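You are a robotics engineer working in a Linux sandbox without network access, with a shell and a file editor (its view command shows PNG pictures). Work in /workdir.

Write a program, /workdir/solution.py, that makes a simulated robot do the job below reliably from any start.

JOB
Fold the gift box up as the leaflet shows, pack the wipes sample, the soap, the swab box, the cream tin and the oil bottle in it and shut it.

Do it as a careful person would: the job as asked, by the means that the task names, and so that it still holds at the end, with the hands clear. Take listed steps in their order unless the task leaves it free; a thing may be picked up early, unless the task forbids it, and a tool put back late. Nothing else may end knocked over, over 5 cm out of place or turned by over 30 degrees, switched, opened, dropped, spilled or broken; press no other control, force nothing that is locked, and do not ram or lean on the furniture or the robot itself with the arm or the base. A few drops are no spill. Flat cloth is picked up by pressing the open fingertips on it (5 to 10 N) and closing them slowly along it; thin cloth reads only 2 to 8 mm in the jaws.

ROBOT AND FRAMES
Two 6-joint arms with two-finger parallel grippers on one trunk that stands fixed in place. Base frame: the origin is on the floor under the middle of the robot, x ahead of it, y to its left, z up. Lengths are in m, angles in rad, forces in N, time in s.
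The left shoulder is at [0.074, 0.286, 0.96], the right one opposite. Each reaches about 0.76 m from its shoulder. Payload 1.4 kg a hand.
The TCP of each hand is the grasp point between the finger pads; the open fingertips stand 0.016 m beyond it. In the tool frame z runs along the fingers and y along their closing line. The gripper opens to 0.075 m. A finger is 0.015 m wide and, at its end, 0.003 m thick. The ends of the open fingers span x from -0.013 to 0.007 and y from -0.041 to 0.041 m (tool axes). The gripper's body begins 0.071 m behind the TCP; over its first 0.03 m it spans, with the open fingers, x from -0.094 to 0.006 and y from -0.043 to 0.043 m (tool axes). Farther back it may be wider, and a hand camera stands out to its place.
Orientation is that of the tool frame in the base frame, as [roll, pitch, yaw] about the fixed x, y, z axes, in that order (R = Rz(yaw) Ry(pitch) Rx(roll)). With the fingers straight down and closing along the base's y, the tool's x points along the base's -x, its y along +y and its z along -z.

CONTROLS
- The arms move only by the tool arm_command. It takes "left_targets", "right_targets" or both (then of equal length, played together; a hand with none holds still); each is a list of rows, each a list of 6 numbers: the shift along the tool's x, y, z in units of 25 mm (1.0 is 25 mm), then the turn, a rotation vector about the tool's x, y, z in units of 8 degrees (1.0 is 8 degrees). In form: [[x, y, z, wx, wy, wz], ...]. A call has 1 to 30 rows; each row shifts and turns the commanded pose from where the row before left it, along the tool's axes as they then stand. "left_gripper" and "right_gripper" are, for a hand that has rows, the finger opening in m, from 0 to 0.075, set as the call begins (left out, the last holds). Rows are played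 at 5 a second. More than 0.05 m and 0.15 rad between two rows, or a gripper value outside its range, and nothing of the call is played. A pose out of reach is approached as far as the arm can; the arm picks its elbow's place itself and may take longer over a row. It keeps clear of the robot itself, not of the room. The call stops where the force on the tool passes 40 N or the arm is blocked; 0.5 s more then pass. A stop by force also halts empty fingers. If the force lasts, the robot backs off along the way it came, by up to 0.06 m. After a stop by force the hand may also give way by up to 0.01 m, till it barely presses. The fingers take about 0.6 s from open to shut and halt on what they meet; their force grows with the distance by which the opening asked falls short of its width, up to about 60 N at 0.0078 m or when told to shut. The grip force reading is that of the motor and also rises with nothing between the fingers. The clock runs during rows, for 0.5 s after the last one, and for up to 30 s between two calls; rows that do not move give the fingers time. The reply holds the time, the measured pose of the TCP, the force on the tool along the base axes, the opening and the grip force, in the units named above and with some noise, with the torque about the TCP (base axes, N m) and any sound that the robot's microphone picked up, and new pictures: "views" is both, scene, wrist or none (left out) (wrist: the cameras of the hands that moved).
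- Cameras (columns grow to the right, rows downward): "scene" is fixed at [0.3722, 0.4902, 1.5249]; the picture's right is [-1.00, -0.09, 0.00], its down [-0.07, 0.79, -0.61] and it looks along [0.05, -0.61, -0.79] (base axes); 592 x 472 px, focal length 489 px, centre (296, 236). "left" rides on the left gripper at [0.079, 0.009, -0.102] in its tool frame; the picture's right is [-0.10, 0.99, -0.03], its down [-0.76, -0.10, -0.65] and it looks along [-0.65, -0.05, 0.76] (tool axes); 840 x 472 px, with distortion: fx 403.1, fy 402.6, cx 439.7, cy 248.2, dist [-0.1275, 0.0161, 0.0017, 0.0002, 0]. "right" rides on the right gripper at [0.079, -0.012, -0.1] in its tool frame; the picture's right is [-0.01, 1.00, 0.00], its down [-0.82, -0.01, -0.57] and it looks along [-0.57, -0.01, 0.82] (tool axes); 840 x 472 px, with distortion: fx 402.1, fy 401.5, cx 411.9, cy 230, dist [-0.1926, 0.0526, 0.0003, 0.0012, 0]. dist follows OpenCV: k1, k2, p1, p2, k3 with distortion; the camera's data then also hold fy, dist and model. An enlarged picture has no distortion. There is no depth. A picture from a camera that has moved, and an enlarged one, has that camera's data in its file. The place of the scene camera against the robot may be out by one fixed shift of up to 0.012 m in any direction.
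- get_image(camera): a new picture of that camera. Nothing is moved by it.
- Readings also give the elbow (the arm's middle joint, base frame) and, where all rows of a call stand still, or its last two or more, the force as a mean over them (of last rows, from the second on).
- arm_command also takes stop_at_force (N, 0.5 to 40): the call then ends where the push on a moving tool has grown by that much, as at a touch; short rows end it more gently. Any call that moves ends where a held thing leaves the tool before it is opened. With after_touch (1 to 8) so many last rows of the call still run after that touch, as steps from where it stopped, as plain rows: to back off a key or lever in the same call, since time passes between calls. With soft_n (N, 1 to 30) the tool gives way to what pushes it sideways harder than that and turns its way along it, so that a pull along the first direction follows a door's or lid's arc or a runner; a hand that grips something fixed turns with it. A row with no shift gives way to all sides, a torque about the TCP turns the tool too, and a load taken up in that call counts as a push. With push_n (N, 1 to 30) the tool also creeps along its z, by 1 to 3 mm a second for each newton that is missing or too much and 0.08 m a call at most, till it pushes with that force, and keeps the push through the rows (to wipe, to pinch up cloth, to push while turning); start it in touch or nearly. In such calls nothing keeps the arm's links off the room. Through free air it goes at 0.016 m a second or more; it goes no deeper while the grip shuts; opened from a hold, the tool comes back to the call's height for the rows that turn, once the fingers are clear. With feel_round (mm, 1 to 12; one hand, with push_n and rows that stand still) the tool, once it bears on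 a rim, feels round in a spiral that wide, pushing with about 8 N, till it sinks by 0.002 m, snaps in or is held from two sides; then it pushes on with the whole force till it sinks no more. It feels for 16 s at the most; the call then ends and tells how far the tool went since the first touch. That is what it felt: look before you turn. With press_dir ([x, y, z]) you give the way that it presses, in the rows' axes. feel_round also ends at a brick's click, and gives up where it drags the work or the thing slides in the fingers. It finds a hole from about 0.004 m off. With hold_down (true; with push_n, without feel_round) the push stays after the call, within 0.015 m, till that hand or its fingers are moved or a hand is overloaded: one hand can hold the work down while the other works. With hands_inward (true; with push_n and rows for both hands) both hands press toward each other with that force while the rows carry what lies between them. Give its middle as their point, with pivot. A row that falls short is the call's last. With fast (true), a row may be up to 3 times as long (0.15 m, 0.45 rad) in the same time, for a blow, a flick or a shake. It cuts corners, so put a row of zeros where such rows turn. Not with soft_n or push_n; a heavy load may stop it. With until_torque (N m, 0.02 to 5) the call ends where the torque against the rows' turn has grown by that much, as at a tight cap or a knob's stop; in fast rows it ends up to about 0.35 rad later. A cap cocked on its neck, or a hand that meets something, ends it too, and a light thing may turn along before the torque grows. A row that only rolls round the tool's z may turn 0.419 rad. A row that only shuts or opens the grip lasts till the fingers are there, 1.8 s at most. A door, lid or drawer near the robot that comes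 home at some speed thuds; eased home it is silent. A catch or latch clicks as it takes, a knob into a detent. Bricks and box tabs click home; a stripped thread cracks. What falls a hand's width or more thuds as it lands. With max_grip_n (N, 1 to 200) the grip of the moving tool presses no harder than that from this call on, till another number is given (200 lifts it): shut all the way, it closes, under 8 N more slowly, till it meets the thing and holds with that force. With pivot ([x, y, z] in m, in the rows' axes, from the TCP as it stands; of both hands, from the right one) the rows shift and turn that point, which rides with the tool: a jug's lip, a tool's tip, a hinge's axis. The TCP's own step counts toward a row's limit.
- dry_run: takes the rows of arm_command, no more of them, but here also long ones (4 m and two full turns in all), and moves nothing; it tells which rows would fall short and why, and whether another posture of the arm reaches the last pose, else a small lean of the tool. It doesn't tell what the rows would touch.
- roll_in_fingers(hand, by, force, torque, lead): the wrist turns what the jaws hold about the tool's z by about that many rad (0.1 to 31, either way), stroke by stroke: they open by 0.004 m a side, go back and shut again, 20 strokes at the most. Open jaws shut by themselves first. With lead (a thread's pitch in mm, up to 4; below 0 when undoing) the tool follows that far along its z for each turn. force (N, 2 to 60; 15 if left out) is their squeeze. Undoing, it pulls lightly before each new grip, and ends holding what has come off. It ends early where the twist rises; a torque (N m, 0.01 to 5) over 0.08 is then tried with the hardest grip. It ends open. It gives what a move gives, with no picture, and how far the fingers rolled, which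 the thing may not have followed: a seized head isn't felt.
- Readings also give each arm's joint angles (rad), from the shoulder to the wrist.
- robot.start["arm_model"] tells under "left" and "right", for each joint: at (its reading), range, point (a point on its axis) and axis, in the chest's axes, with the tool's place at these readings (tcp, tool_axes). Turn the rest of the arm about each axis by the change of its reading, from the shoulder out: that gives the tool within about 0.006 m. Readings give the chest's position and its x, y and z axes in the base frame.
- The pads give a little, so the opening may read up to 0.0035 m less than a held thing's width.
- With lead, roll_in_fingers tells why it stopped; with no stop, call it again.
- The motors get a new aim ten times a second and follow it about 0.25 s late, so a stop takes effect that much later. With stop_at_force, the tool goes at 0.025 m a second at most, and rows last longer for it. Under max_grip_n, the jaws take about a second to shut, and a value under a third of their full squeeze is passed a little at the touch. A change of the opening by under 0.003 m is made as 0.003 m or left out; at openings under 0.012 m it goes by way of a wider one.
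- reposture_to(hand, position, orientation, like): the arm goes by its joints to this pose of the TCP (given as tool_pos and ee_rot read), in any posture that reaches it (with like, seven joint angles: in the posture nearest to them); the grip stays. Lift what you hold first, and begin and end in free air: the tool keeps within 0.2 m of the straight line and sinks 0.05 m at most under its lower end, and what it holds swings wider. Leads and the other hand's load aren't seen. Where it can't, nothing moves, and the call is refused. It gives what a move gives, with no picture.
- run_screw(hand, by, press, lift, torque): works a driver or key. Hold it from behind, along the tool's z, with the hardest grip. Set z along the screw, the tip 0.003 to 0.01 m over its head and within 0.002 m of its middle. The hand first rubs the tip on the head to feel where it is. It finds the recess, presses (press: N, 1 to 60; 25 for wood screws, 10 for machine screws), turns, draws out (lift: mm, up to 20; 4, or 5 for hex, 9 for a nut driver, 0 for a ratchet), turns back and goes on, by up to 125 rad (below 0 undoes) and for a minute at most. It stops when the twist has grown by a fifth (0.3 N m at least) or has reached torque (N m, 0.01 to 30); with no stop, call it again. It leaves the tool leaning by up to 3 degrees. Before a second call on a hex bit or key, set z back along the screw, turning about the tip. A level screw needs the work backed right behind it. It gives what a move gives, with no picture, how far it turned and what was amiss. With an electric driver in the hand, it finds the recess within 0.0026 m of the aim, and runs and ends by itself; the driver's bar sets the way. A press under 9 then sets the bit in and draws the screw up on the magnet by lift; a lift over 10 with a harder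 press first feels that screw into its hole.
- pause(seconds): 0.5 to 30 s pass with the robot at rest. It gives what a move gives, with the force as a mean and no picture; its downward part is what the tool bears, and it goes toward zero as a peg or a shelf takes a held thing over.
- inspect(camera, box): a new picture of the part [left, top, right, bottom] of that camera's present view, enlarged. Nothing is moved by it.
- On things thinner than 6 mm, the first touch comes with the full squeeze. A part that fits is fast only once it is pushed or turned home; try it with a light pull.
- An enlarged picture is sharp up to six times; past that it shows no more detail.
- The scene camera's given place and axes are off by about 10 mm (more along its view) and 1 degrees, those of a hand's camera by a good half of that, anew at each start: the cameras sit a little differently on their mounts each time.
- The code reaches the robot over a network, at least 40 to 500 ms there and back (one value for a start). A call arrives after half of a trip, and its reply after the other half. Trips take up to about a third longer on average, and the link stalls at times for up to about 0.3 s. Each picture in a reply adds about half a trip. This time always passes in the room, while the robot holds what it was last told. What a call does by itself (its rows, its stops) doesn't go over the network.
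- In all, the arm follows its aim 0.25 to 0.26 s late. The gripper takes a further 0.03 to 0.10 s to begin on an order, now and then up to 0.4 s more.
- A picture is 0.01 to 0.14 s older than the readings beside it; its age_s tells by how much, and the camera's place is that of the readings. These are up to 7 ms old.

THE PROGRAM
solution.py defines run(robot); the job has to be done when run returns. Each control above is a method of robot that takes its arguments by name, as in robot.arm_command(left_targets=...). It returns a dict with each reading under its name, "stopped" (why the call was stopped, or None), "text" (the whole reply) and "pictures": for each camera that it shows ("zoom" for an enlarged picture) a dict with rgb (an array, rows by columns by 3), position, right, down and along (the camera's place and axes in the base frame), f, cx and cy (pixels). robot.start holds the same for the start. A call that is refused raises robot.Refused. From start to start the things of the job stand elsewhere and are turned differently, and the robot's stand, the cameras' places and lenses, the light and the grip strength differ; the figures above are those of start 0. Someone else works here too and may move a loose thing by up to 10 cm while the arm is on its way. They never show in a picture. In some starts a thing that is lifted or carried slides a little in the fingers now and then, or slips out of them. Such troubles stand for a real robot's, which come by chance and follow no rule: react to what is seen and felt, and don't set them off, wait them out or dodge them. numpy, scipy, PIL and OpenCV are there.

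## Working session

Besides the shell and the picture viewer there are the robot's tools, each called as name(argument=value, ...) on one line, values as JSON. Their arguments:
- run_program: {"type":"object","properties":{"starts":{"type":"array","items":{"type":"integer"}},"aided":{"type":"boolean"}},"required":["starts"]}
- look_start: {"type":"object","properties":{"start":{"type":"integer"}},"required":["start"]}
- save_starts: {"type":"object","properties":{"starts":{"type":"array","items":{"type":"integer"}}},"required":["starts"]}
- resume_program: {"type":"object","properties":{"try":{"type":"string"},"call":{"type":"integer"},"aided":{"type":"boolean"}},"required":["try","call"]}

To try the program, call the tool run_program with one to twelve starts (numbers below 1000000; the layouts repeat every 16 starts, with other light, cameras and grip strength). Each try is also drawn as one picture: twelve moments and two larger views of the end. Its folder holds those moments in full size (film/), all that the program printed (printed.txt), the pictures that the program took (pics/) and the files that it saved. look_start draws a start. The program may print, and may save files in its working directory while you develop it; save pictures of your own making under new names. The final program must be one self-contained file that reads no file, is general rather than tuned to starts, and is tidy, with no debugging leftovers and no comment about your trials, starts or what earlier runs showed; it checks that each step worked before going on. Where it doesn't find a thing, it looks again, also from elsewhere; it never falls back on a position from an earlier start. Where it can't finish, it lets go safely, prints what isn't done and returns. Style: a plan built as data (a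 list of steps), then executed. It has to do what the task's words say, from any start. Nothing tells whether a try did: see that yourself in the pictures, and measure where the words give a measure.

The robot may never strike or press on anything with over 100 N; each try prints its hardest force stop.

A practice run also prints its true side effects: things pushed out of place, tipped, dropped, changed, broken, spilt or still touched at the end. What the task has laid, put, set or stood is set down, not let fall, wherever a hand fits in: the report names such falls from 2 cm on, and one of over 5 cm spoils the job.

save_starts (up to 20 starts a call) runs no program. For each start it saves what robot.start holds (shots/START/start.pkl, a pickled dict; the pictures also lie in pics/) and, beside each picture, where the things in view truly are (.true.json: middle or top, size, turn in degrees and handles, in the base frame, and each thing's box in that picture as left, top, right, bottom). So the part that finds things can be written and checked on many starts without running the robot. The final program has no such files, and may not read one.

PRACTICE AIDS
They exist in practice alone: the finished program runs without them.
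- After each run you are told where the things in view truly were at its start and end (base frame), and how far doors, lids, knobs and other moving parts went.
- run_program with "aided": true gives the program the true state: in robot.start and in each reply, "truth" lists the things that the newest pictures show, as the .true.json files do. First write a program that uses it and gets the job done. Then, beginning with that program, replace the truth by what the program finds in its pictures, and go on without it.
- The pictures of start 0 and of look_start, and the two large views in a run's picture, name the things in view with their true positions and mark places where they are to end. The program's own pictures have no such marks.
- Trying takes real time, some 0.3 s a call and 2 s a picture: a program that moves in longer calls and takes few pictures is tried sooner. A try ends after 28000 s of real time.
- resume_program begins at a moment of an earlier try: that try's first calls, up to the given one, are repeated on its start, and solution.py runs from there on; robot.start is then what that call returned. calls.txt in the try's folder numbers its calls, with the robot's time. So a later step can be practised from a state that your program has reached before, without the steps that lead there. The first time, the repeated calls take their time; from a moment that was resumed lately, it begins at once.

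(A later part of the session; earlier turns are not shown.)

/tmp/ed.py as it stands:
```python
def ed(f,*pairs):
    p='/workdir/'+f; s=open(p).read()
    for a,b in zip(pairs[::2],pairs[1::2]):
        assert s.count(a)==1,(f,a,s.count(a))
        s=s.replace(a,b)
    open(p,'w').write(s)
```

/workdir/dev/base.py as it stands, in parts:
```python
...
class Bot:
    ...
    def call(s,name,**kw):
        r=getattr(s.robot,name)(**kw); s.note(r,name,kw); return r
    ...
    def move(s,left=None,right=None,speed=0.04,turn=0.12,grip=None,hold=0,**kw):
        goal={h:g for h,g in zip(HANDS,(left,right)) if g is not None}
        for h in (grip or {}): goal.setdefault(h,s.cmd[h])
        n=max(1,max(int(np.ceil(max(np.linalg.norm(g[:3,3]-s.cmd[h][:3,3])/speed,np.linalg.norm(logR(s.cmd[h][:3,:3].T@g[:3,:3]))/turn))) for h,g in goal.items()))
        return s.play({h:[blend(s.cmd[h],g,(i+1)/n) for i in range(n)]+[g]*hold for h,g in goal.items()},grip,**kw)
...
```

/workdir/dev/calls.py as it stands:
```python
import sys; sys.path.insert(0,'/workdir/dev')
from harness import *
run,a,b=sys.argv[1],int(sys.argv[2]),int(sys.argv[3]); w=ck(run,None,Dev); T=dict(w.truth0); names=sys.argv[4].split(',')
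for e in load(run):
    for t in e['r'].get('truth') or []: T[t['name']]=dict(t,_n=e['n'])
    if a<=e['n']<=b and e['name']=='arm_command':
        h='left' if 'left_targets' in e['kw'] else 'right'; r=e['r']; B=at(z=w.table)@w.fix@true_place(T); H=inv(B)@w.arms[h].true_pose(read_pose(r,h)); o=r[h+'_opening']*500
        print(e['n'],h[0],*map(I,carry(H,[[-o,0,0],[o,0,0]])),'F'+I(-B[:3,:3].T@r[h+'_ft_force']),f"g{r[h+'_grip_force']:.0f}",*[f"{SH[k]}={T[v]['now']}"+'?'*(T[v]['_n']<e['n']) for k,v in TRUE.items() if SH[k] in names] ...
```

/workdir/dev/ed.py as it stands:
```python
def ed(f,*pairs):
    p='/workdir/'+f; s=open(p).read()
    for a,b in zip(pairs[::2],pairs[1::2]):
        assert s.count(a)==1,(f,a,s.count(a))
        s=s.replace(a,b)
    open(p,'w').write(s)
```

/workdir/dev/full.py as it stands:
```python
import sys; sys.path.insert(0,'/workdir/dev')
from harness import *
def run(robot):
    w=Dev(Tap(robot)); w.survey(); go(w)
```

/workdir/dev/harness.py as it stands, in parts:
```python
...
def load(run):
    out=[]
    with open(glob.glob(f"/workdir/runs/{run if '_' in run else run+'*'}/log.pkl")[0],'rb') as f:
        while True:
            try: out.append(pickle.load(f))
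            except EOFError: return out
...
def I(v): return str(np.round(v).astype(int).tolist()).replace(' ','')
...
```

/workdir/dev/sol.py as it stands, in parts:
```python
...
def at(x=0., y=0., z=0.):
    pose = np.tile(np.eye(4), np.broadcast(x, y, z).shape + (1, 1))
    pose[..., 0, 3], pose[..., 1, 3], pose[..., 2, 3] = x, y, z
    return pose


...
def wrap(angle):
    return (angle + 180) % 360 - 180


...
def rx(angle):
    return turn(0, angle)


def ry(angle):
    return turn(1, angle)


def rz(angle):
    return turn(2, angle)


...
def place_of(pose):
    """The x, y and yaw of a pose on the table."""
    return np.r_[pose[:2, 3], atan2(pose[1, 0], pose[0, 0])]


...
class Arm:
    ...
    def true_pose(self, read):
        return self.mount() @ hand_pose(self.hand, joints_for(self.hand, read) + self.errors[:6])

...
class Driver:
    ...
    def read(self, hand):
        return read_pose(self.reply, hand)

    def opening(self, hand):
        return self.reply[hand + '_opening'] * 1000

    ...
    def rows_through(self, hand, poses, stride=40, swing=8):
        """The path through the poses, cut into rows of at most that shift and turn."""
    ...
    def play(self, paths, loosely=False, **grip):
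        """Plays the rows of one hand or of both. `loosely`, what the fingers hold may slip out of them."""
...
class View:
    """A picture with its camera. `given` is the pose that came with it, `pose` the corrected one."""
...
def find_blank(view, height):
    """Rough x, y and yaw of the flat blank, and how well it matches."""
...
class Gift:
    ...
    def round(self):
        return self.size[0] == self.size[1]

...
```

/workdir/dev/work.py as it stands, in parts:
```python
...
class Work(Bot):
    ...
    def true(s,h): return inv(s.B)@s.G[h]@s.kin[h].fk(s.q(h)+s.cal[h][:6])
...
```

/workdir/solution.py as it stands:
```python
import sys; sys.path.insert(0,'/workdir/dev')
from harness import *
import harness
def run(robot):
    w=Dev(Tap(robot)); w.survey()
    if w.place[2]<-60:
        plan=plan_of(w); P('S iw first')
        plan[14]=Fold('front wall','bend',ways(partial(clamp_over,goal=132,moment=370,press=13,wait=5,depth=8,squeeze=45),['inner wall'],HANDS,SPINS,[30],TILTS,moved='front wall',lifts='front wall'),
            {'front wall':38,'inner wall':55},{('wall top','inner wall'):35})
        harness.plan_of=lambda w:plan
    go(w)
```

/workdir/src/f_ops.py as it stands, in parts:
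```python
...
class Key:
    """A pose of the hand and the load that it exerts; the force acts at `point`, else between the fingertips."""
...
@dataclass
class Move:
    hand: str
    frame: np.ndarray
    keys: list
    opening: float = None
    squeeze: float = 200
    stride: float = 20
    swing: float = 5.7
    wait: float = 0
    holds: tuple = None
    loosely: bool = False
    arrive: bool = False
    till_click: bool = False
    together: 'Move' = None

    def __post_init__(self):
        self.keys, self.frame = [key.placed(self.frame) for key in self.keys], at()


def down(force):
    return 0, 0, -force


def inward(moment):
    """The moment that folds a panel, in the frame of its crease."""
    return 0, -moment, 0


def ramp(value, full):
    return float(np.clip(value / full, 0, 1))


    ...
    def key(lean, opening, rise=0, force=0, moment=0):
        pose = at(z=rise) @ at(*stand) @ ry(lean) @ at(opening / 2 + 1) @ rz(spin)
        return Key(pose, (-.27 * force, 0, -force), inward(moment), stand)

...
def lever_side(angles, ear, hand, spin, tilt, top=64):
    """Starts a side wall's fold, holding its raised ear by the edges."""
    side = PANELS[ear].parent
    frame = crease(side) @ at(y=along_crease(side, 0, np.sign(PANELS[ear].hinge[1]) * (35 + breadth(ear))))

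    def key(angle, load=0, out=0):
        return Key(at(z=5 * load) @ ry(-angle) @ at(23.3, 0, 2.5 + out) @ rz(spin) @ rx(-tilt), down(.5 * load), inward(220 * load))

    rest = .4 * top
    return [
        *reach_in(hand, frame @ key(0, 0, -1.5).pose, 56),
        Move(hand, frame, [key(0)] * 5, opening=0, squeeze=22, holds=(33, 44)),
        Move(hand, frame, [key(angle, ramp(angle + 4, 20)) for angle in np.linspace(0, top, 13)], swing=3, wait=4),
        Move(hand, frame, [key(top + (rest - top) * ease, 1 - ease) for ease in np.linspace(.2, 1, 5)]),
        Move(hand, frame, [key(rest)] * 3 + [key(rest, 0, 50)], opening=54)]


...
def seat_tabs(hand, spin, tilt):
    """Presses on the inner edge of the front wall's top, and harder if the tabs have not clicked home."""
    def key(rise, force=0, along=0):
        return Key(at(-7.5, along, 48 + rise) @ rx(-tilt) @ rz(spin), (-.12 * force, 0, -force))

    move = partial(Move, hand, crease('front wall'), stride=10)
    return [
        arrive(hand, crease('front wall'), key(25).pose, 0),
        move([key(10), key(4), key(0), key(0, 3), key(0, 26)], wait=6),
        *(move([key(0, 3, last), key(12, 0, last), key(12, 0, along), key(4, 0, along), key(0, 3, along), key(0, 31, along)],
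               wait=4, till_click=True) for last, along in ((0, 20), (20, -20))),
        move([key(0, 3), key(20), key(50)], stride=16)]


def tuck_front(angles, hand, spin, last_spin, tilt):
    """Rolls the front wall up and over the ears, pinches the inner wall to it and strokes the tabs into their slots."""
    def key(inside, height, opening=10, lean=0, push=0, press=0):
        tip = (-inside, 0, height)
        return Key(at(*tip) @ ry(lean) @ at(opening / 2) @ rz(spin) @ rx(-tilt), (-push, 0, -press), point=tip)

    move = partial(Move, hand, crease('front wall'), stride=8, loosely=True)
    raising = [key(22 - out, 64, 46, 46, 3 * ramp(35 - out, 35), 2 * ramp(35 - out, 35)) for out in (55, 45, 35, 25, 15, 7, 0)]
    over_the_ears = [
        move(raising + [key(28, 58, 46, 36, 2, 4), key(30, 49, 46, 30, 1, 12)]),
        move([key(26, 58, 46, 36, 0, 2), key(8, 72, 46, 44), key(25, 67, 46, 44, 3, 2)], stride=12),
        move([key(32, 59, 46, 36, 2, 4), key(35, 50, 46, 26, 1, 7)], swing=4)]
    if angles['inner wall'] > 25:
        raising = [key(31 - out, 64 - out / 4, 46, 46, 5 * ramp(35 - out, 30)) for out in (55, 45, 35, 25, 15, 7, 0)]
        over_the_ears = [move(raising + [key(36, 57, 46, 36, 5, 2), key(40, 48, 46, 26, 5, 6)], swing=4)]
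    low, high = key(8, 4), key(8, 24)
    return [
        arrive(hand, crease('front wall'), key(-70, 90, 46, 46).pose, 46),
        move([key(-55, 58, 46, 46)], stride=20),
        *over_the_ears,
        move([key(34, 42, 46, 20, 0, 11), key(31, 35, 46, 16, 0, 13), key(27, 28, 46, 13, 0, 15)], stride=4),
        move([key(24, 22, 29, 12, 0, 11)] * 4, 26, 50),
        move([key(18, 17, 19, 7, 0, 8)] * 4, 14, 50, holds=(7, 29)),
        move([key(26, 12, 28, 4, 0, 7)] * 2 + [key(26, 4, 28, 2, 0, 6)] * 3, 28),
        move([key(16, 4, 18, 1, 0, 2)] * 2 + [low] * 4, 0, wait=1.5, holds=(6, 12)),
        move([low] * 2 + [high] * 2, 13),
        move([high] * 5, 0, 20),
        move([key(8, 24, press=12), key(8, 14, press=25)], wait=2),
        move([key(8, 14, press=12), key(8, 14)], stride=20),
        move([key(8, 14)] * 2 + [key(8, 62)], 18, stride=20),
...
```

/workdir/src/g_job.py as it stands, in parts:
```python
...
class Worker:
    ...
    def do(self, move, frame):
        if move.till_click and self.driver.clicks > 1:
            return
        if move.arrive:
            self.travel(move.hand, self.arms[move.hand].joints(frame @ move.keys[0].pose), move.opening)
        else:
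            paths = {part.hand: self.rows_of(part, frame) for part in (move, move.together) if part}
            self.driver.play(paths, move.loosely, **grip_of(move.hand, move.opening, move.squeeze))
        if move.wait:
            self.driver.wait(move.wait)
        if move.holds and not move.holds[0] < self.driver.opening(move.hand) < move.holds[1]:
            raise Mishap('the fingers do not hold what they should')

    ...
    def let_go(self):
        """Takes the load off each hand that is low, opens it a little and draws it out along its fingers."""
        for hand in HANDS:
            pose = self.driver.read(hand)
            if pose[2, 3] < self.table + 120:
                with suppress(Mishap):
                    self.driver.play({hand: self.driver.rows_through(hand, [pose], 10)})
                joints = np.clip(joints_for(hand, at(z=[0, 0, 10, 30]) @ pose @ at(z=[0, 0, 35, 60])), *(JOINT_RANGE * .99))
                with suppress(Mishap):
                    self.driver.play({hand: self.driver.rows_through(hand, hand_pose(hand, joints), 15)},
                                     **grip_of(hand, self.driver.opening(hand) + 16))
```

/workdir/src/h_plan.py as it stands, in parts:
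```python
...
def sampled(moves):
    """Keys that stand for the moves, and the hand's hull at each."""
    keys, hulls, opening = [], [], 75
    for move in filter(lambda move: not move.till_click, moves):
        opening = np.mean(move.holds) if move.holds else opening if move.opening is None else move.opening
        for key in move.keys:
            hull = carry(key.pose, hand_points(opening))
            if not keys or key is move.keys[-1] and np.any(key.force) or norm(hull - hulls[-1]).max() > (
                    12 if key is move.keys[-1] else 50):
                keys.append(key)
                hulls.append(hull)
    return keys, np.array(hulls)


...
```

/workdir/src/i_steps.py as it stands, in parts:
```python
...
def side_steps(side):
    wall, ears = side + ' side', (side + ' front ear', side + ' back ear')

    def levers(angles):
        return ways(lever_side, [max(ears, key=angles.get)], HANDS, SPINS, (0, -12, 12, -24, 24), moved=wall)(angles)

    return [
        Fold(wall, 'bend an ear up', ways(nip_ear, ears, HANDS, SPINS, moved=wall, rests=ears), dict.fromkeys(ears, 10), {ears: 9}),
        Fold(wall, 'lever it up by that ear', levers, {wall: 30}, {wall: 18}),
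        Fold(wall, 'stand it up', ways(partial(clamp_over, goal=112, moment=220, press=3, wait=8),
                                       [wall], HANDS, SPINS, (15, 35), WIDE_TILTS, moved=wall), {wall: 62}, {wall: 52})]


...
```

```bash
cd /workdir && python - <<'E'
import sys; sys.path.insert(0,'dev')
from ed import ed
ed('dev/calls.py',"T['gift box']['tilt'])","I(place_of(B)),T['gift box']['tilt'])")
E
python dev/calls.py 074_start8 463 471 fw,wt; python dev/calls.py 074_start5 180 186 ls,lbe;  dev/step '071*' 'fw tuck.*iw=[89]' 30 1 '^ \d+ [678] . d' | cut -c1-110; for s in 0 12; do dev/step "074_start$s" 'fw tuck' 30 1 '^ \d+ \d+ . d|^[ST]' | cut -c1-110 | tail -13; done
```

```text
463 r [6,-66,49] [6,-66,49] F[5,2,-15] g44 fw=81.6 wt=84.0 [408,77,33] 0
465 l [-1,25,4] [-1,25,4] F[1,-2,-1] g45 fw=69.7 wt=79.2 [408,78,33] 0
466 l [-1,28,82] [-1,41,72] F[0,0,1] g0 fw=50.0 wt=61.0 [395,102,33] 0
467 r [4,-100,18] [4,-100,18] F[0,0,0] g44 fw=50.8 wt=60.9 [394,104,33] 0
468 r [-9,-117,106] [-9,-101,106] F[1,0,1] g0 fw=51.5 wt=58.9 [389,111,33] 0
469 l [-94,66,168] [-145,119,183] F[0,1,0] g0 fw=51.5 wt=58.9 [389,111,33] 0
470 r [91,-132,182] [24,-133,149] F[0,0,0] g0 fw=51.5 wt=58.9 [389,111,33] 0
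181 l [-125,87,7] [-160,87,24] F[-1,-1,-1] g17 ls=25.6 lbe=13.0 [382,364,-43] 0
182 l [-122,86,45] [-170,87,69] F[0,-1,0] g0 ls=23.2 lbe=11.4 [399,351,-42] 8
183 l [-126,79,195] [-201,83,196] F[0,1,0] g0 ls=11.4 lbe=7.0 [280,125,-72] 20
184 r [6,79,196] [-28,14,213] F[-1,0,0] g0 ls=9.1 lbe=6.9 [278,125,-73] 21
071_start1
 484 6 r d[-2,2,-6] 0deg F[0,1,-6] o46.1 g1 fw=91 wt=85 iw=7 lfe=111 rs=89 rfe=110
 485 7 r d[-5,9,7] 4deg F[2,1,-19] o46.4 g2 wt=88 iw=10 rs=92
 486 8 r d[-3,8,14] 3deg F[2,4,-19] o32.8 g37 wt=83 iw=21 lfe=108 rfe=108
071_start10
 522 6 r d[-3,-2,1] 1deg F[1,2,-7] o45.8 g0 fw=92 wt=72 iw=9 ls=84 lfe=109 rfe=108
 523 7 r d[-4,5,11] 3deg F[2,4,-22] o45.9 g1 wt=87 iw=13 ls=92
 524 8 r d[-4,3,15] 3deg F[3,5,-20] o31.2 g28 wt=77 iw=33 lfe=106 rfe=106
071_start14
 448 6 r d[-2,-3,-4] 0deg F[1,1,-5] o46.2 g1 fw=90 wt=85 iw=6 lfe=109 rs=88 rfe=110
 449 7 r d[-4,4,9] 3deg F[2,3,-20] o46.3 g2 wt=89 iw=10 rs=92
 450 8 r d[-2,4,14] 3deg F[2,3,-20] o33.2 g37 wt=79 iw=27 rfe=108
071_start2
 502 6 r d[-4,2,-6] 0deg F[1,0,-6] o46.2 g2 fw=88 wt=65 iw=34 lfe=103 rs=86 rfe=104
 503 7 r d[-5,-4,-20] 2deg F[1,-1,-10] o45.9 g0 wt=96 iw=53 lfe=90 rs=90 rfe=90
 504 8 r d[-6,-3,-18] 1deg F[0,-1,-6] o26.1 g1 iw=61
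071_start4
 438 6 r d[-2,2,-7] 1deg F[1,-1,-6] o46.4 g1 fw=87 wt=80 iw=19 lfe=105 rs=89 rfe=106
 439 7 r d[-5,9,4] 4deg F[1,-1,-18] o46.4 g3 wt=84 iw=25 lfe=103 rs=92 rfe=103
 442 8 r d[-12,-4,-19] 3deg F[0,-3,-10] o25.9 g0 wt=79 iw=80 ls=88 lfe=89 rfe=89 [332,195,732,29,0]
 352 2 l d[0,3,1] 0deg F[1,0,-1] o2.6 g59 ls=90
 353 3 l d[1,5,2] 1deg F[0,0,0] o2.4 g26 [437,60,737,-36,0]
 354 4 l d[-3,3,-3] 1deg F[0,-1,0] o30.5 g0 ls=79
 366 2 l d[-5,4,-3] 1deg F[1,-2,-18] o0.0 g42
 367 3 r d[-1,-1,1] 0deg F[0,0,0] o45.6 g0
 368 4 r d[1,2,3] 1deg F[1,4,-8] o45.6 g0 fw=94 wt=7 iw=80 ls=78 lfe=116 rfe=116
 369 5 r d[1,11,14] 3deg F[0,4,-21] o45.6 g2 wt=10 ls=80 lfe=118 rfe=118
 370 6 r d[1,5,23] 2deg F[0,7,-23] o29.0 g17 wt=6 iw=86 lfe=116
 371 7 r d[1,4,29] 2deg F[0,8,-22] o22.3 g44 wt=5 iw=89 ls=81
 372 8 r d[1,0,41] 1deg F[0,7,-23] o27.6 g0 wt=11 iw=84
 374 9 r d[1,7,47] 2deg F[1,3,-16] o0.0 g46 fw=97 wt=8 iw=70 ls=74 lfe=122 rfe=139
T trouble: the fingers do not hold what they should
S 347-385 fw tuck [465,85,-37] fw=57 ls=70 rs=75 FAILED
 416 8 r d[-3,1,13] 1deg F[3,2,-10] o27.0 g10 wt=20 iw=127
 418 9 r d[-2,0,12] 0deg F[0,-1,-1] o8.1 g56 wt=56 iw=123 ls=88
 419 10 r d[0,2,-7] 1deg F[1,-1,4] o14.1 g5 wt=48 iw=121
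 420 11 r d[-1,0,-7] 1deg F[0,1,2] o8.5 g26 wt=56 iw=122
 422 12 r d[-7,-3,-7] 1deg F[1,-1,-26] o8.5 g26 wt=60 iw=120
 423 13 r d[-1,1,2] 1deg F[1,1,-3] o8.5 g26
 424 14 r d[-3,-1,-4] 0deg F[0,0,0] o19.2 g0 fw=60 wt=34 iw=73 ls=79 lfe=87 rfe=88
 427 16 r d[-7,14,-11] 2deg F[1,0,-26] o0.0 g42 fw=66 wt=38 iw=85 ls=92 lfe=103 rfe=102
 430 17 r d[-12,14,-16] 3deg F[1,1,-30] o0.0 g41 fw=64 wt=36 iw=87 lfe=106 rs=92 rfe=105
 433 18 r d[-7,11,-14] 2deg F[0,1,-29] o0.0 g41 fw=61 wt=38 iw=85
 434 19 r d[-4,1,-6] 0deg F[0,0,0] o0.0 g42 fw=54 wt=34 iw=72 ls=79 lfe=93 rfe=93
 435 20 l d[-6,3,1] 1deg F[0,0,2] o0.0 g38
S 391-442 fw tuck [339,170,21] fw=54 wt=34 iw=72 FAILED
```

```bash
cd /workdir && python - <<'E'
import sys; sys.path.insert(0,'dev')
from ed import ed
ed('src/f_ops.py','''    till_click: bool = False
''','''    unless: callable = None
''',
'''class Move:
    hand: str''','''class Move:
    """Keys for one call. Afterward the opening has to lie within `holds`; the move is left out where `unless` says so."""
    hand: str''',
'wait=4, till_click=True)','wait=4, unless=lambda job: job.driver.clicks > 1)',
'''    def key(angle, load=0, out=0):
        return Key(at(z=5 * load) @ ry(-angle) @ at(23.3, 0, 2.5 + out) @ rz(spin) @ rx(-tilt), down(.5 * load), inward(220 * load))
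''','''    def key(angle, load=0, out=0):
        pose = at(z=5 * ramp(angle, 16)) @ ry(-angle) @ at(23.3, 0, 3.3 + abs(tilt) / 9 + out) @ rz(spin) @ rx(-tilt)
        return Key(pose, down(.5 * load), inward(220 * load))
''','''[key(rest)] * 3 + [key(rest, 0, 50)], opening=54)]''','''[key(rest)] * 3 + [key(rest, 0, 22), key(0, 0, 22), key(0, 0, 55)], opening=54)]''',
'''    raising = [key(22 - out, 64, 46, 46, 3 * ramp(35 - out, 35), 2 * ramp(35 - out, 35)) for out in (55, 45, 35, 25, 15, 7, 0)]
    over_the_ears = [
        move(raising + [key(28, 58, 46, 36, 2, 4), key(30, 49, 46, 30, 1, 12)]),
        move([key(26, 58, 46, 36, 0, 2), key(8, 72, 46, 44), key(25, 67, 46, 44, 3, 2)], stride=12),
        move([key(32, 59, 46, 36, 2, 4), key(35, 50, 46, 26, 1, 7)], swing=4)]
    if angles['inner wall'] > 25:
        raising = [key(31 - out, 64 - out / 4, 46, 46, 5 * ramp(35 - out, 30)) for out in (55, 45, 35, 25, 15, 7, 0)]
        over_the_ears = [move(raising + [key(36, 57, 46, 36, 5, 2), key(40, 48, 46, 26, 5, 6)], swing=4)]
    low, high = key(8, 4), key(8, 24)
''','''    raising = [key(31 - out, 70 - out / 6, 46, 46, 5 * ramp(45 - out, 40)) for out in (65, 55, 45, 35, 25, 15, 7, 0)]
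    low, high = key(8, 4), key(8, 24)

    def sunk(job):
        return job.arms[hand].true_pose(job.driver.read(hand))[2, 3] < job.table + 22

''',
'''        *over_the_ears,
        move([key(34, 42, 46, 20, 0, 11), key(31, 35, 46, 16, 0, 13), key(27, 28, 46, 13, 0, 15)], stride=4),
''','''        move(raising + [key(36, 64, 46, 36, 5, 2), key(40, 55, 46, 26, 4, 5)], swing=4),
        move([key(40, 44, 46, 20, 2, 9), key(37, 35, 46, 16, 0, 12)], stride=4),
        *(move([key(36, 33, 46, 15, 0, press)], stride=4, wait=1, unless=sunk) for press in (17, 22, 27)),
        move([key(32, 28, 46, 14, 0, 11), key(27, 26, 46, 13, 0, 11)]),
''')
ed('src/g_job.py','if move.till_click and self.driver.clicks > 1:','if move.unless and move.unless(self):',
'''                with suppress(Mishap):
                    self.driver.play({hand: self.driver.rows_through(hand, [pose], 10)})
''','''                pose = at(z=14 * (self.driver.opening(hand) < .8)) @ pose
                with suppress(Mishap):
                    self.driver.play({hand: self.driver.rows_through(hand, [pose], 10)})
''')
ed('src/h_plan.py','not move.till_click','not move.unless')
ed('src/i_steps.py','dict.fromkeys(ears, 10), {ears: 9}','dict.fromkeys(ears, 10), {ears: 10}')
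ed('dev/harness.py','''        s.i+=1
        try:''','''        s.i+=1
        if m.unless and m.unless(s): return
        try:''')
E
dev/build; cat > dev/blankeval.py <<'E'
import sys; sys.path.insert(0,'/workdir/dev')
from harness import *
for f in sorted(glob.glob('/workdir/shots/*/start.pkl'),key=lambda f:int(f.split('/')[3])):
    s=pickle.load(open(f,'rb')); import json
    T=json.load(open(glob.glob(os.path.dirname(f)+'/pics/*scene*.true.json')[0])); T=T if isinstance(T,list) else T['things']
    b=[t for t in T if t['name']=='gift box']
    p,m=find_blank(View(s['pictures']['scene']),740.)
    print(f.split('/')[3],round(float(m),2),I(np.r_[p[:2]-np.array(b[0]['centre'][:2])*1000,wrap(p[2]-b[0]['yaw'])]) if b else '?',end='; ')
E
ls shots | tr '\n' ' '; python - <<'E'
import sys; sys.path.insert(0,'dev')
from harness import *
ims=[]
for f in sorted(glob.glob('runs/07[14]*')+glob.glob('runs/069*')):
    with open(f+'/log.pkl','rb') as g:
        e=pickle.load(g); b=[t for t in e['r']['truth'] if t['name']=='gift box'][0]
        while e['name']!='get_image': e=pickle.load(g)
    p=e['r']['pictures']['scene']; v=View(dict(p,rgb=cv2.imdecode(p['rgb'],1))); p,m=find_blank(v,740.)
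    print(f[5:],round(float(m),2),I(np.r_[p[:2]-np.array(b['centre'][:2])*1000,wrap(p[2]-b['yaw'])]),end='; ')
    if f.endswith('074_start13'): cv2.imwrite('/tmp/z.png',v.rgb[...,::-1])
E
```

```text
0 1 10 11 12 13 14 15 16 17 2 20 25 29 3 32 4 41 5 57 6 7 8 9 069_start0 0.83 [-4,4,0]; 069_start11 0.37 [0,127,167]; 069_start8 0.77 [20,9,0]; 071_start1 0.44 [6,5,2]; 071_start10 0.82 [10,-29,2]; 071_start13 0.25 [129,14,77]; 071_start14 0.86 [18,-15,1]; 071_start2 0.8 [-2,13,2]; 071_start4 0.7 [19,21,-1]; 071_start7 0.58 [158,-58,133]; 071_start9 0.53 [13,61,39]; 074_start0 0.83 [-4,4,0]; 074_start12 0.6 [-18,23,1]; 074_start13 0.25 [134,14,77]; 074_start15 0.91 [-4,3,0]; 074_start3 0.39 [154,44,-128]; 074_start5 0.89 [-4,-1,0]; 074_start6 0.35 [100,-27,151]; 074_start8 0.77 [20,9,0]; 
```

View /tmp/z.png

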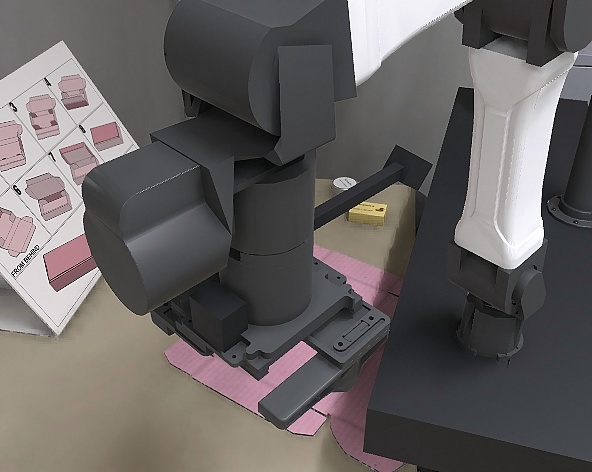

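```bash
cd /workdir && cp dev/full.py solution.py && wc -l src/*.py dev/*.py
```

```text
   116 src/a_geom.py
   189 src/b_arm.py
   118 src/c_box.py
   175 src/d_view.py
   183 src/e_room.py
    70 src/eg_gifts.py
   378 src/f_ops.py
   149 src/g_job.py
   170 src/gg_watch.py
   320 src/h_plan.py
   133 src/i_steps.py
    19 dev/a14.py
    21 dev/a14b.py
    19 dev/a14c.py
    23 dev/a14d.py
   110 dev/base.py
     8 dev/blankeval.py
    29 dev/box.py
     8 dev/calls.py
    15 dev/data.py
     6 dev/ed.py
    15 dev/feas.py
    37 dev/fit.py
     4 dev/full.py
    23 dev/gifteval.py
   129 dev/harness.py
    45 dev/mock.py
   130 dev/ops.py
    22 dev/showmap.py
  2021 dev/sol.py
    19 dev/top.py
    69 dev/work.py
    11 dev/zooms.py
  4784 total
```

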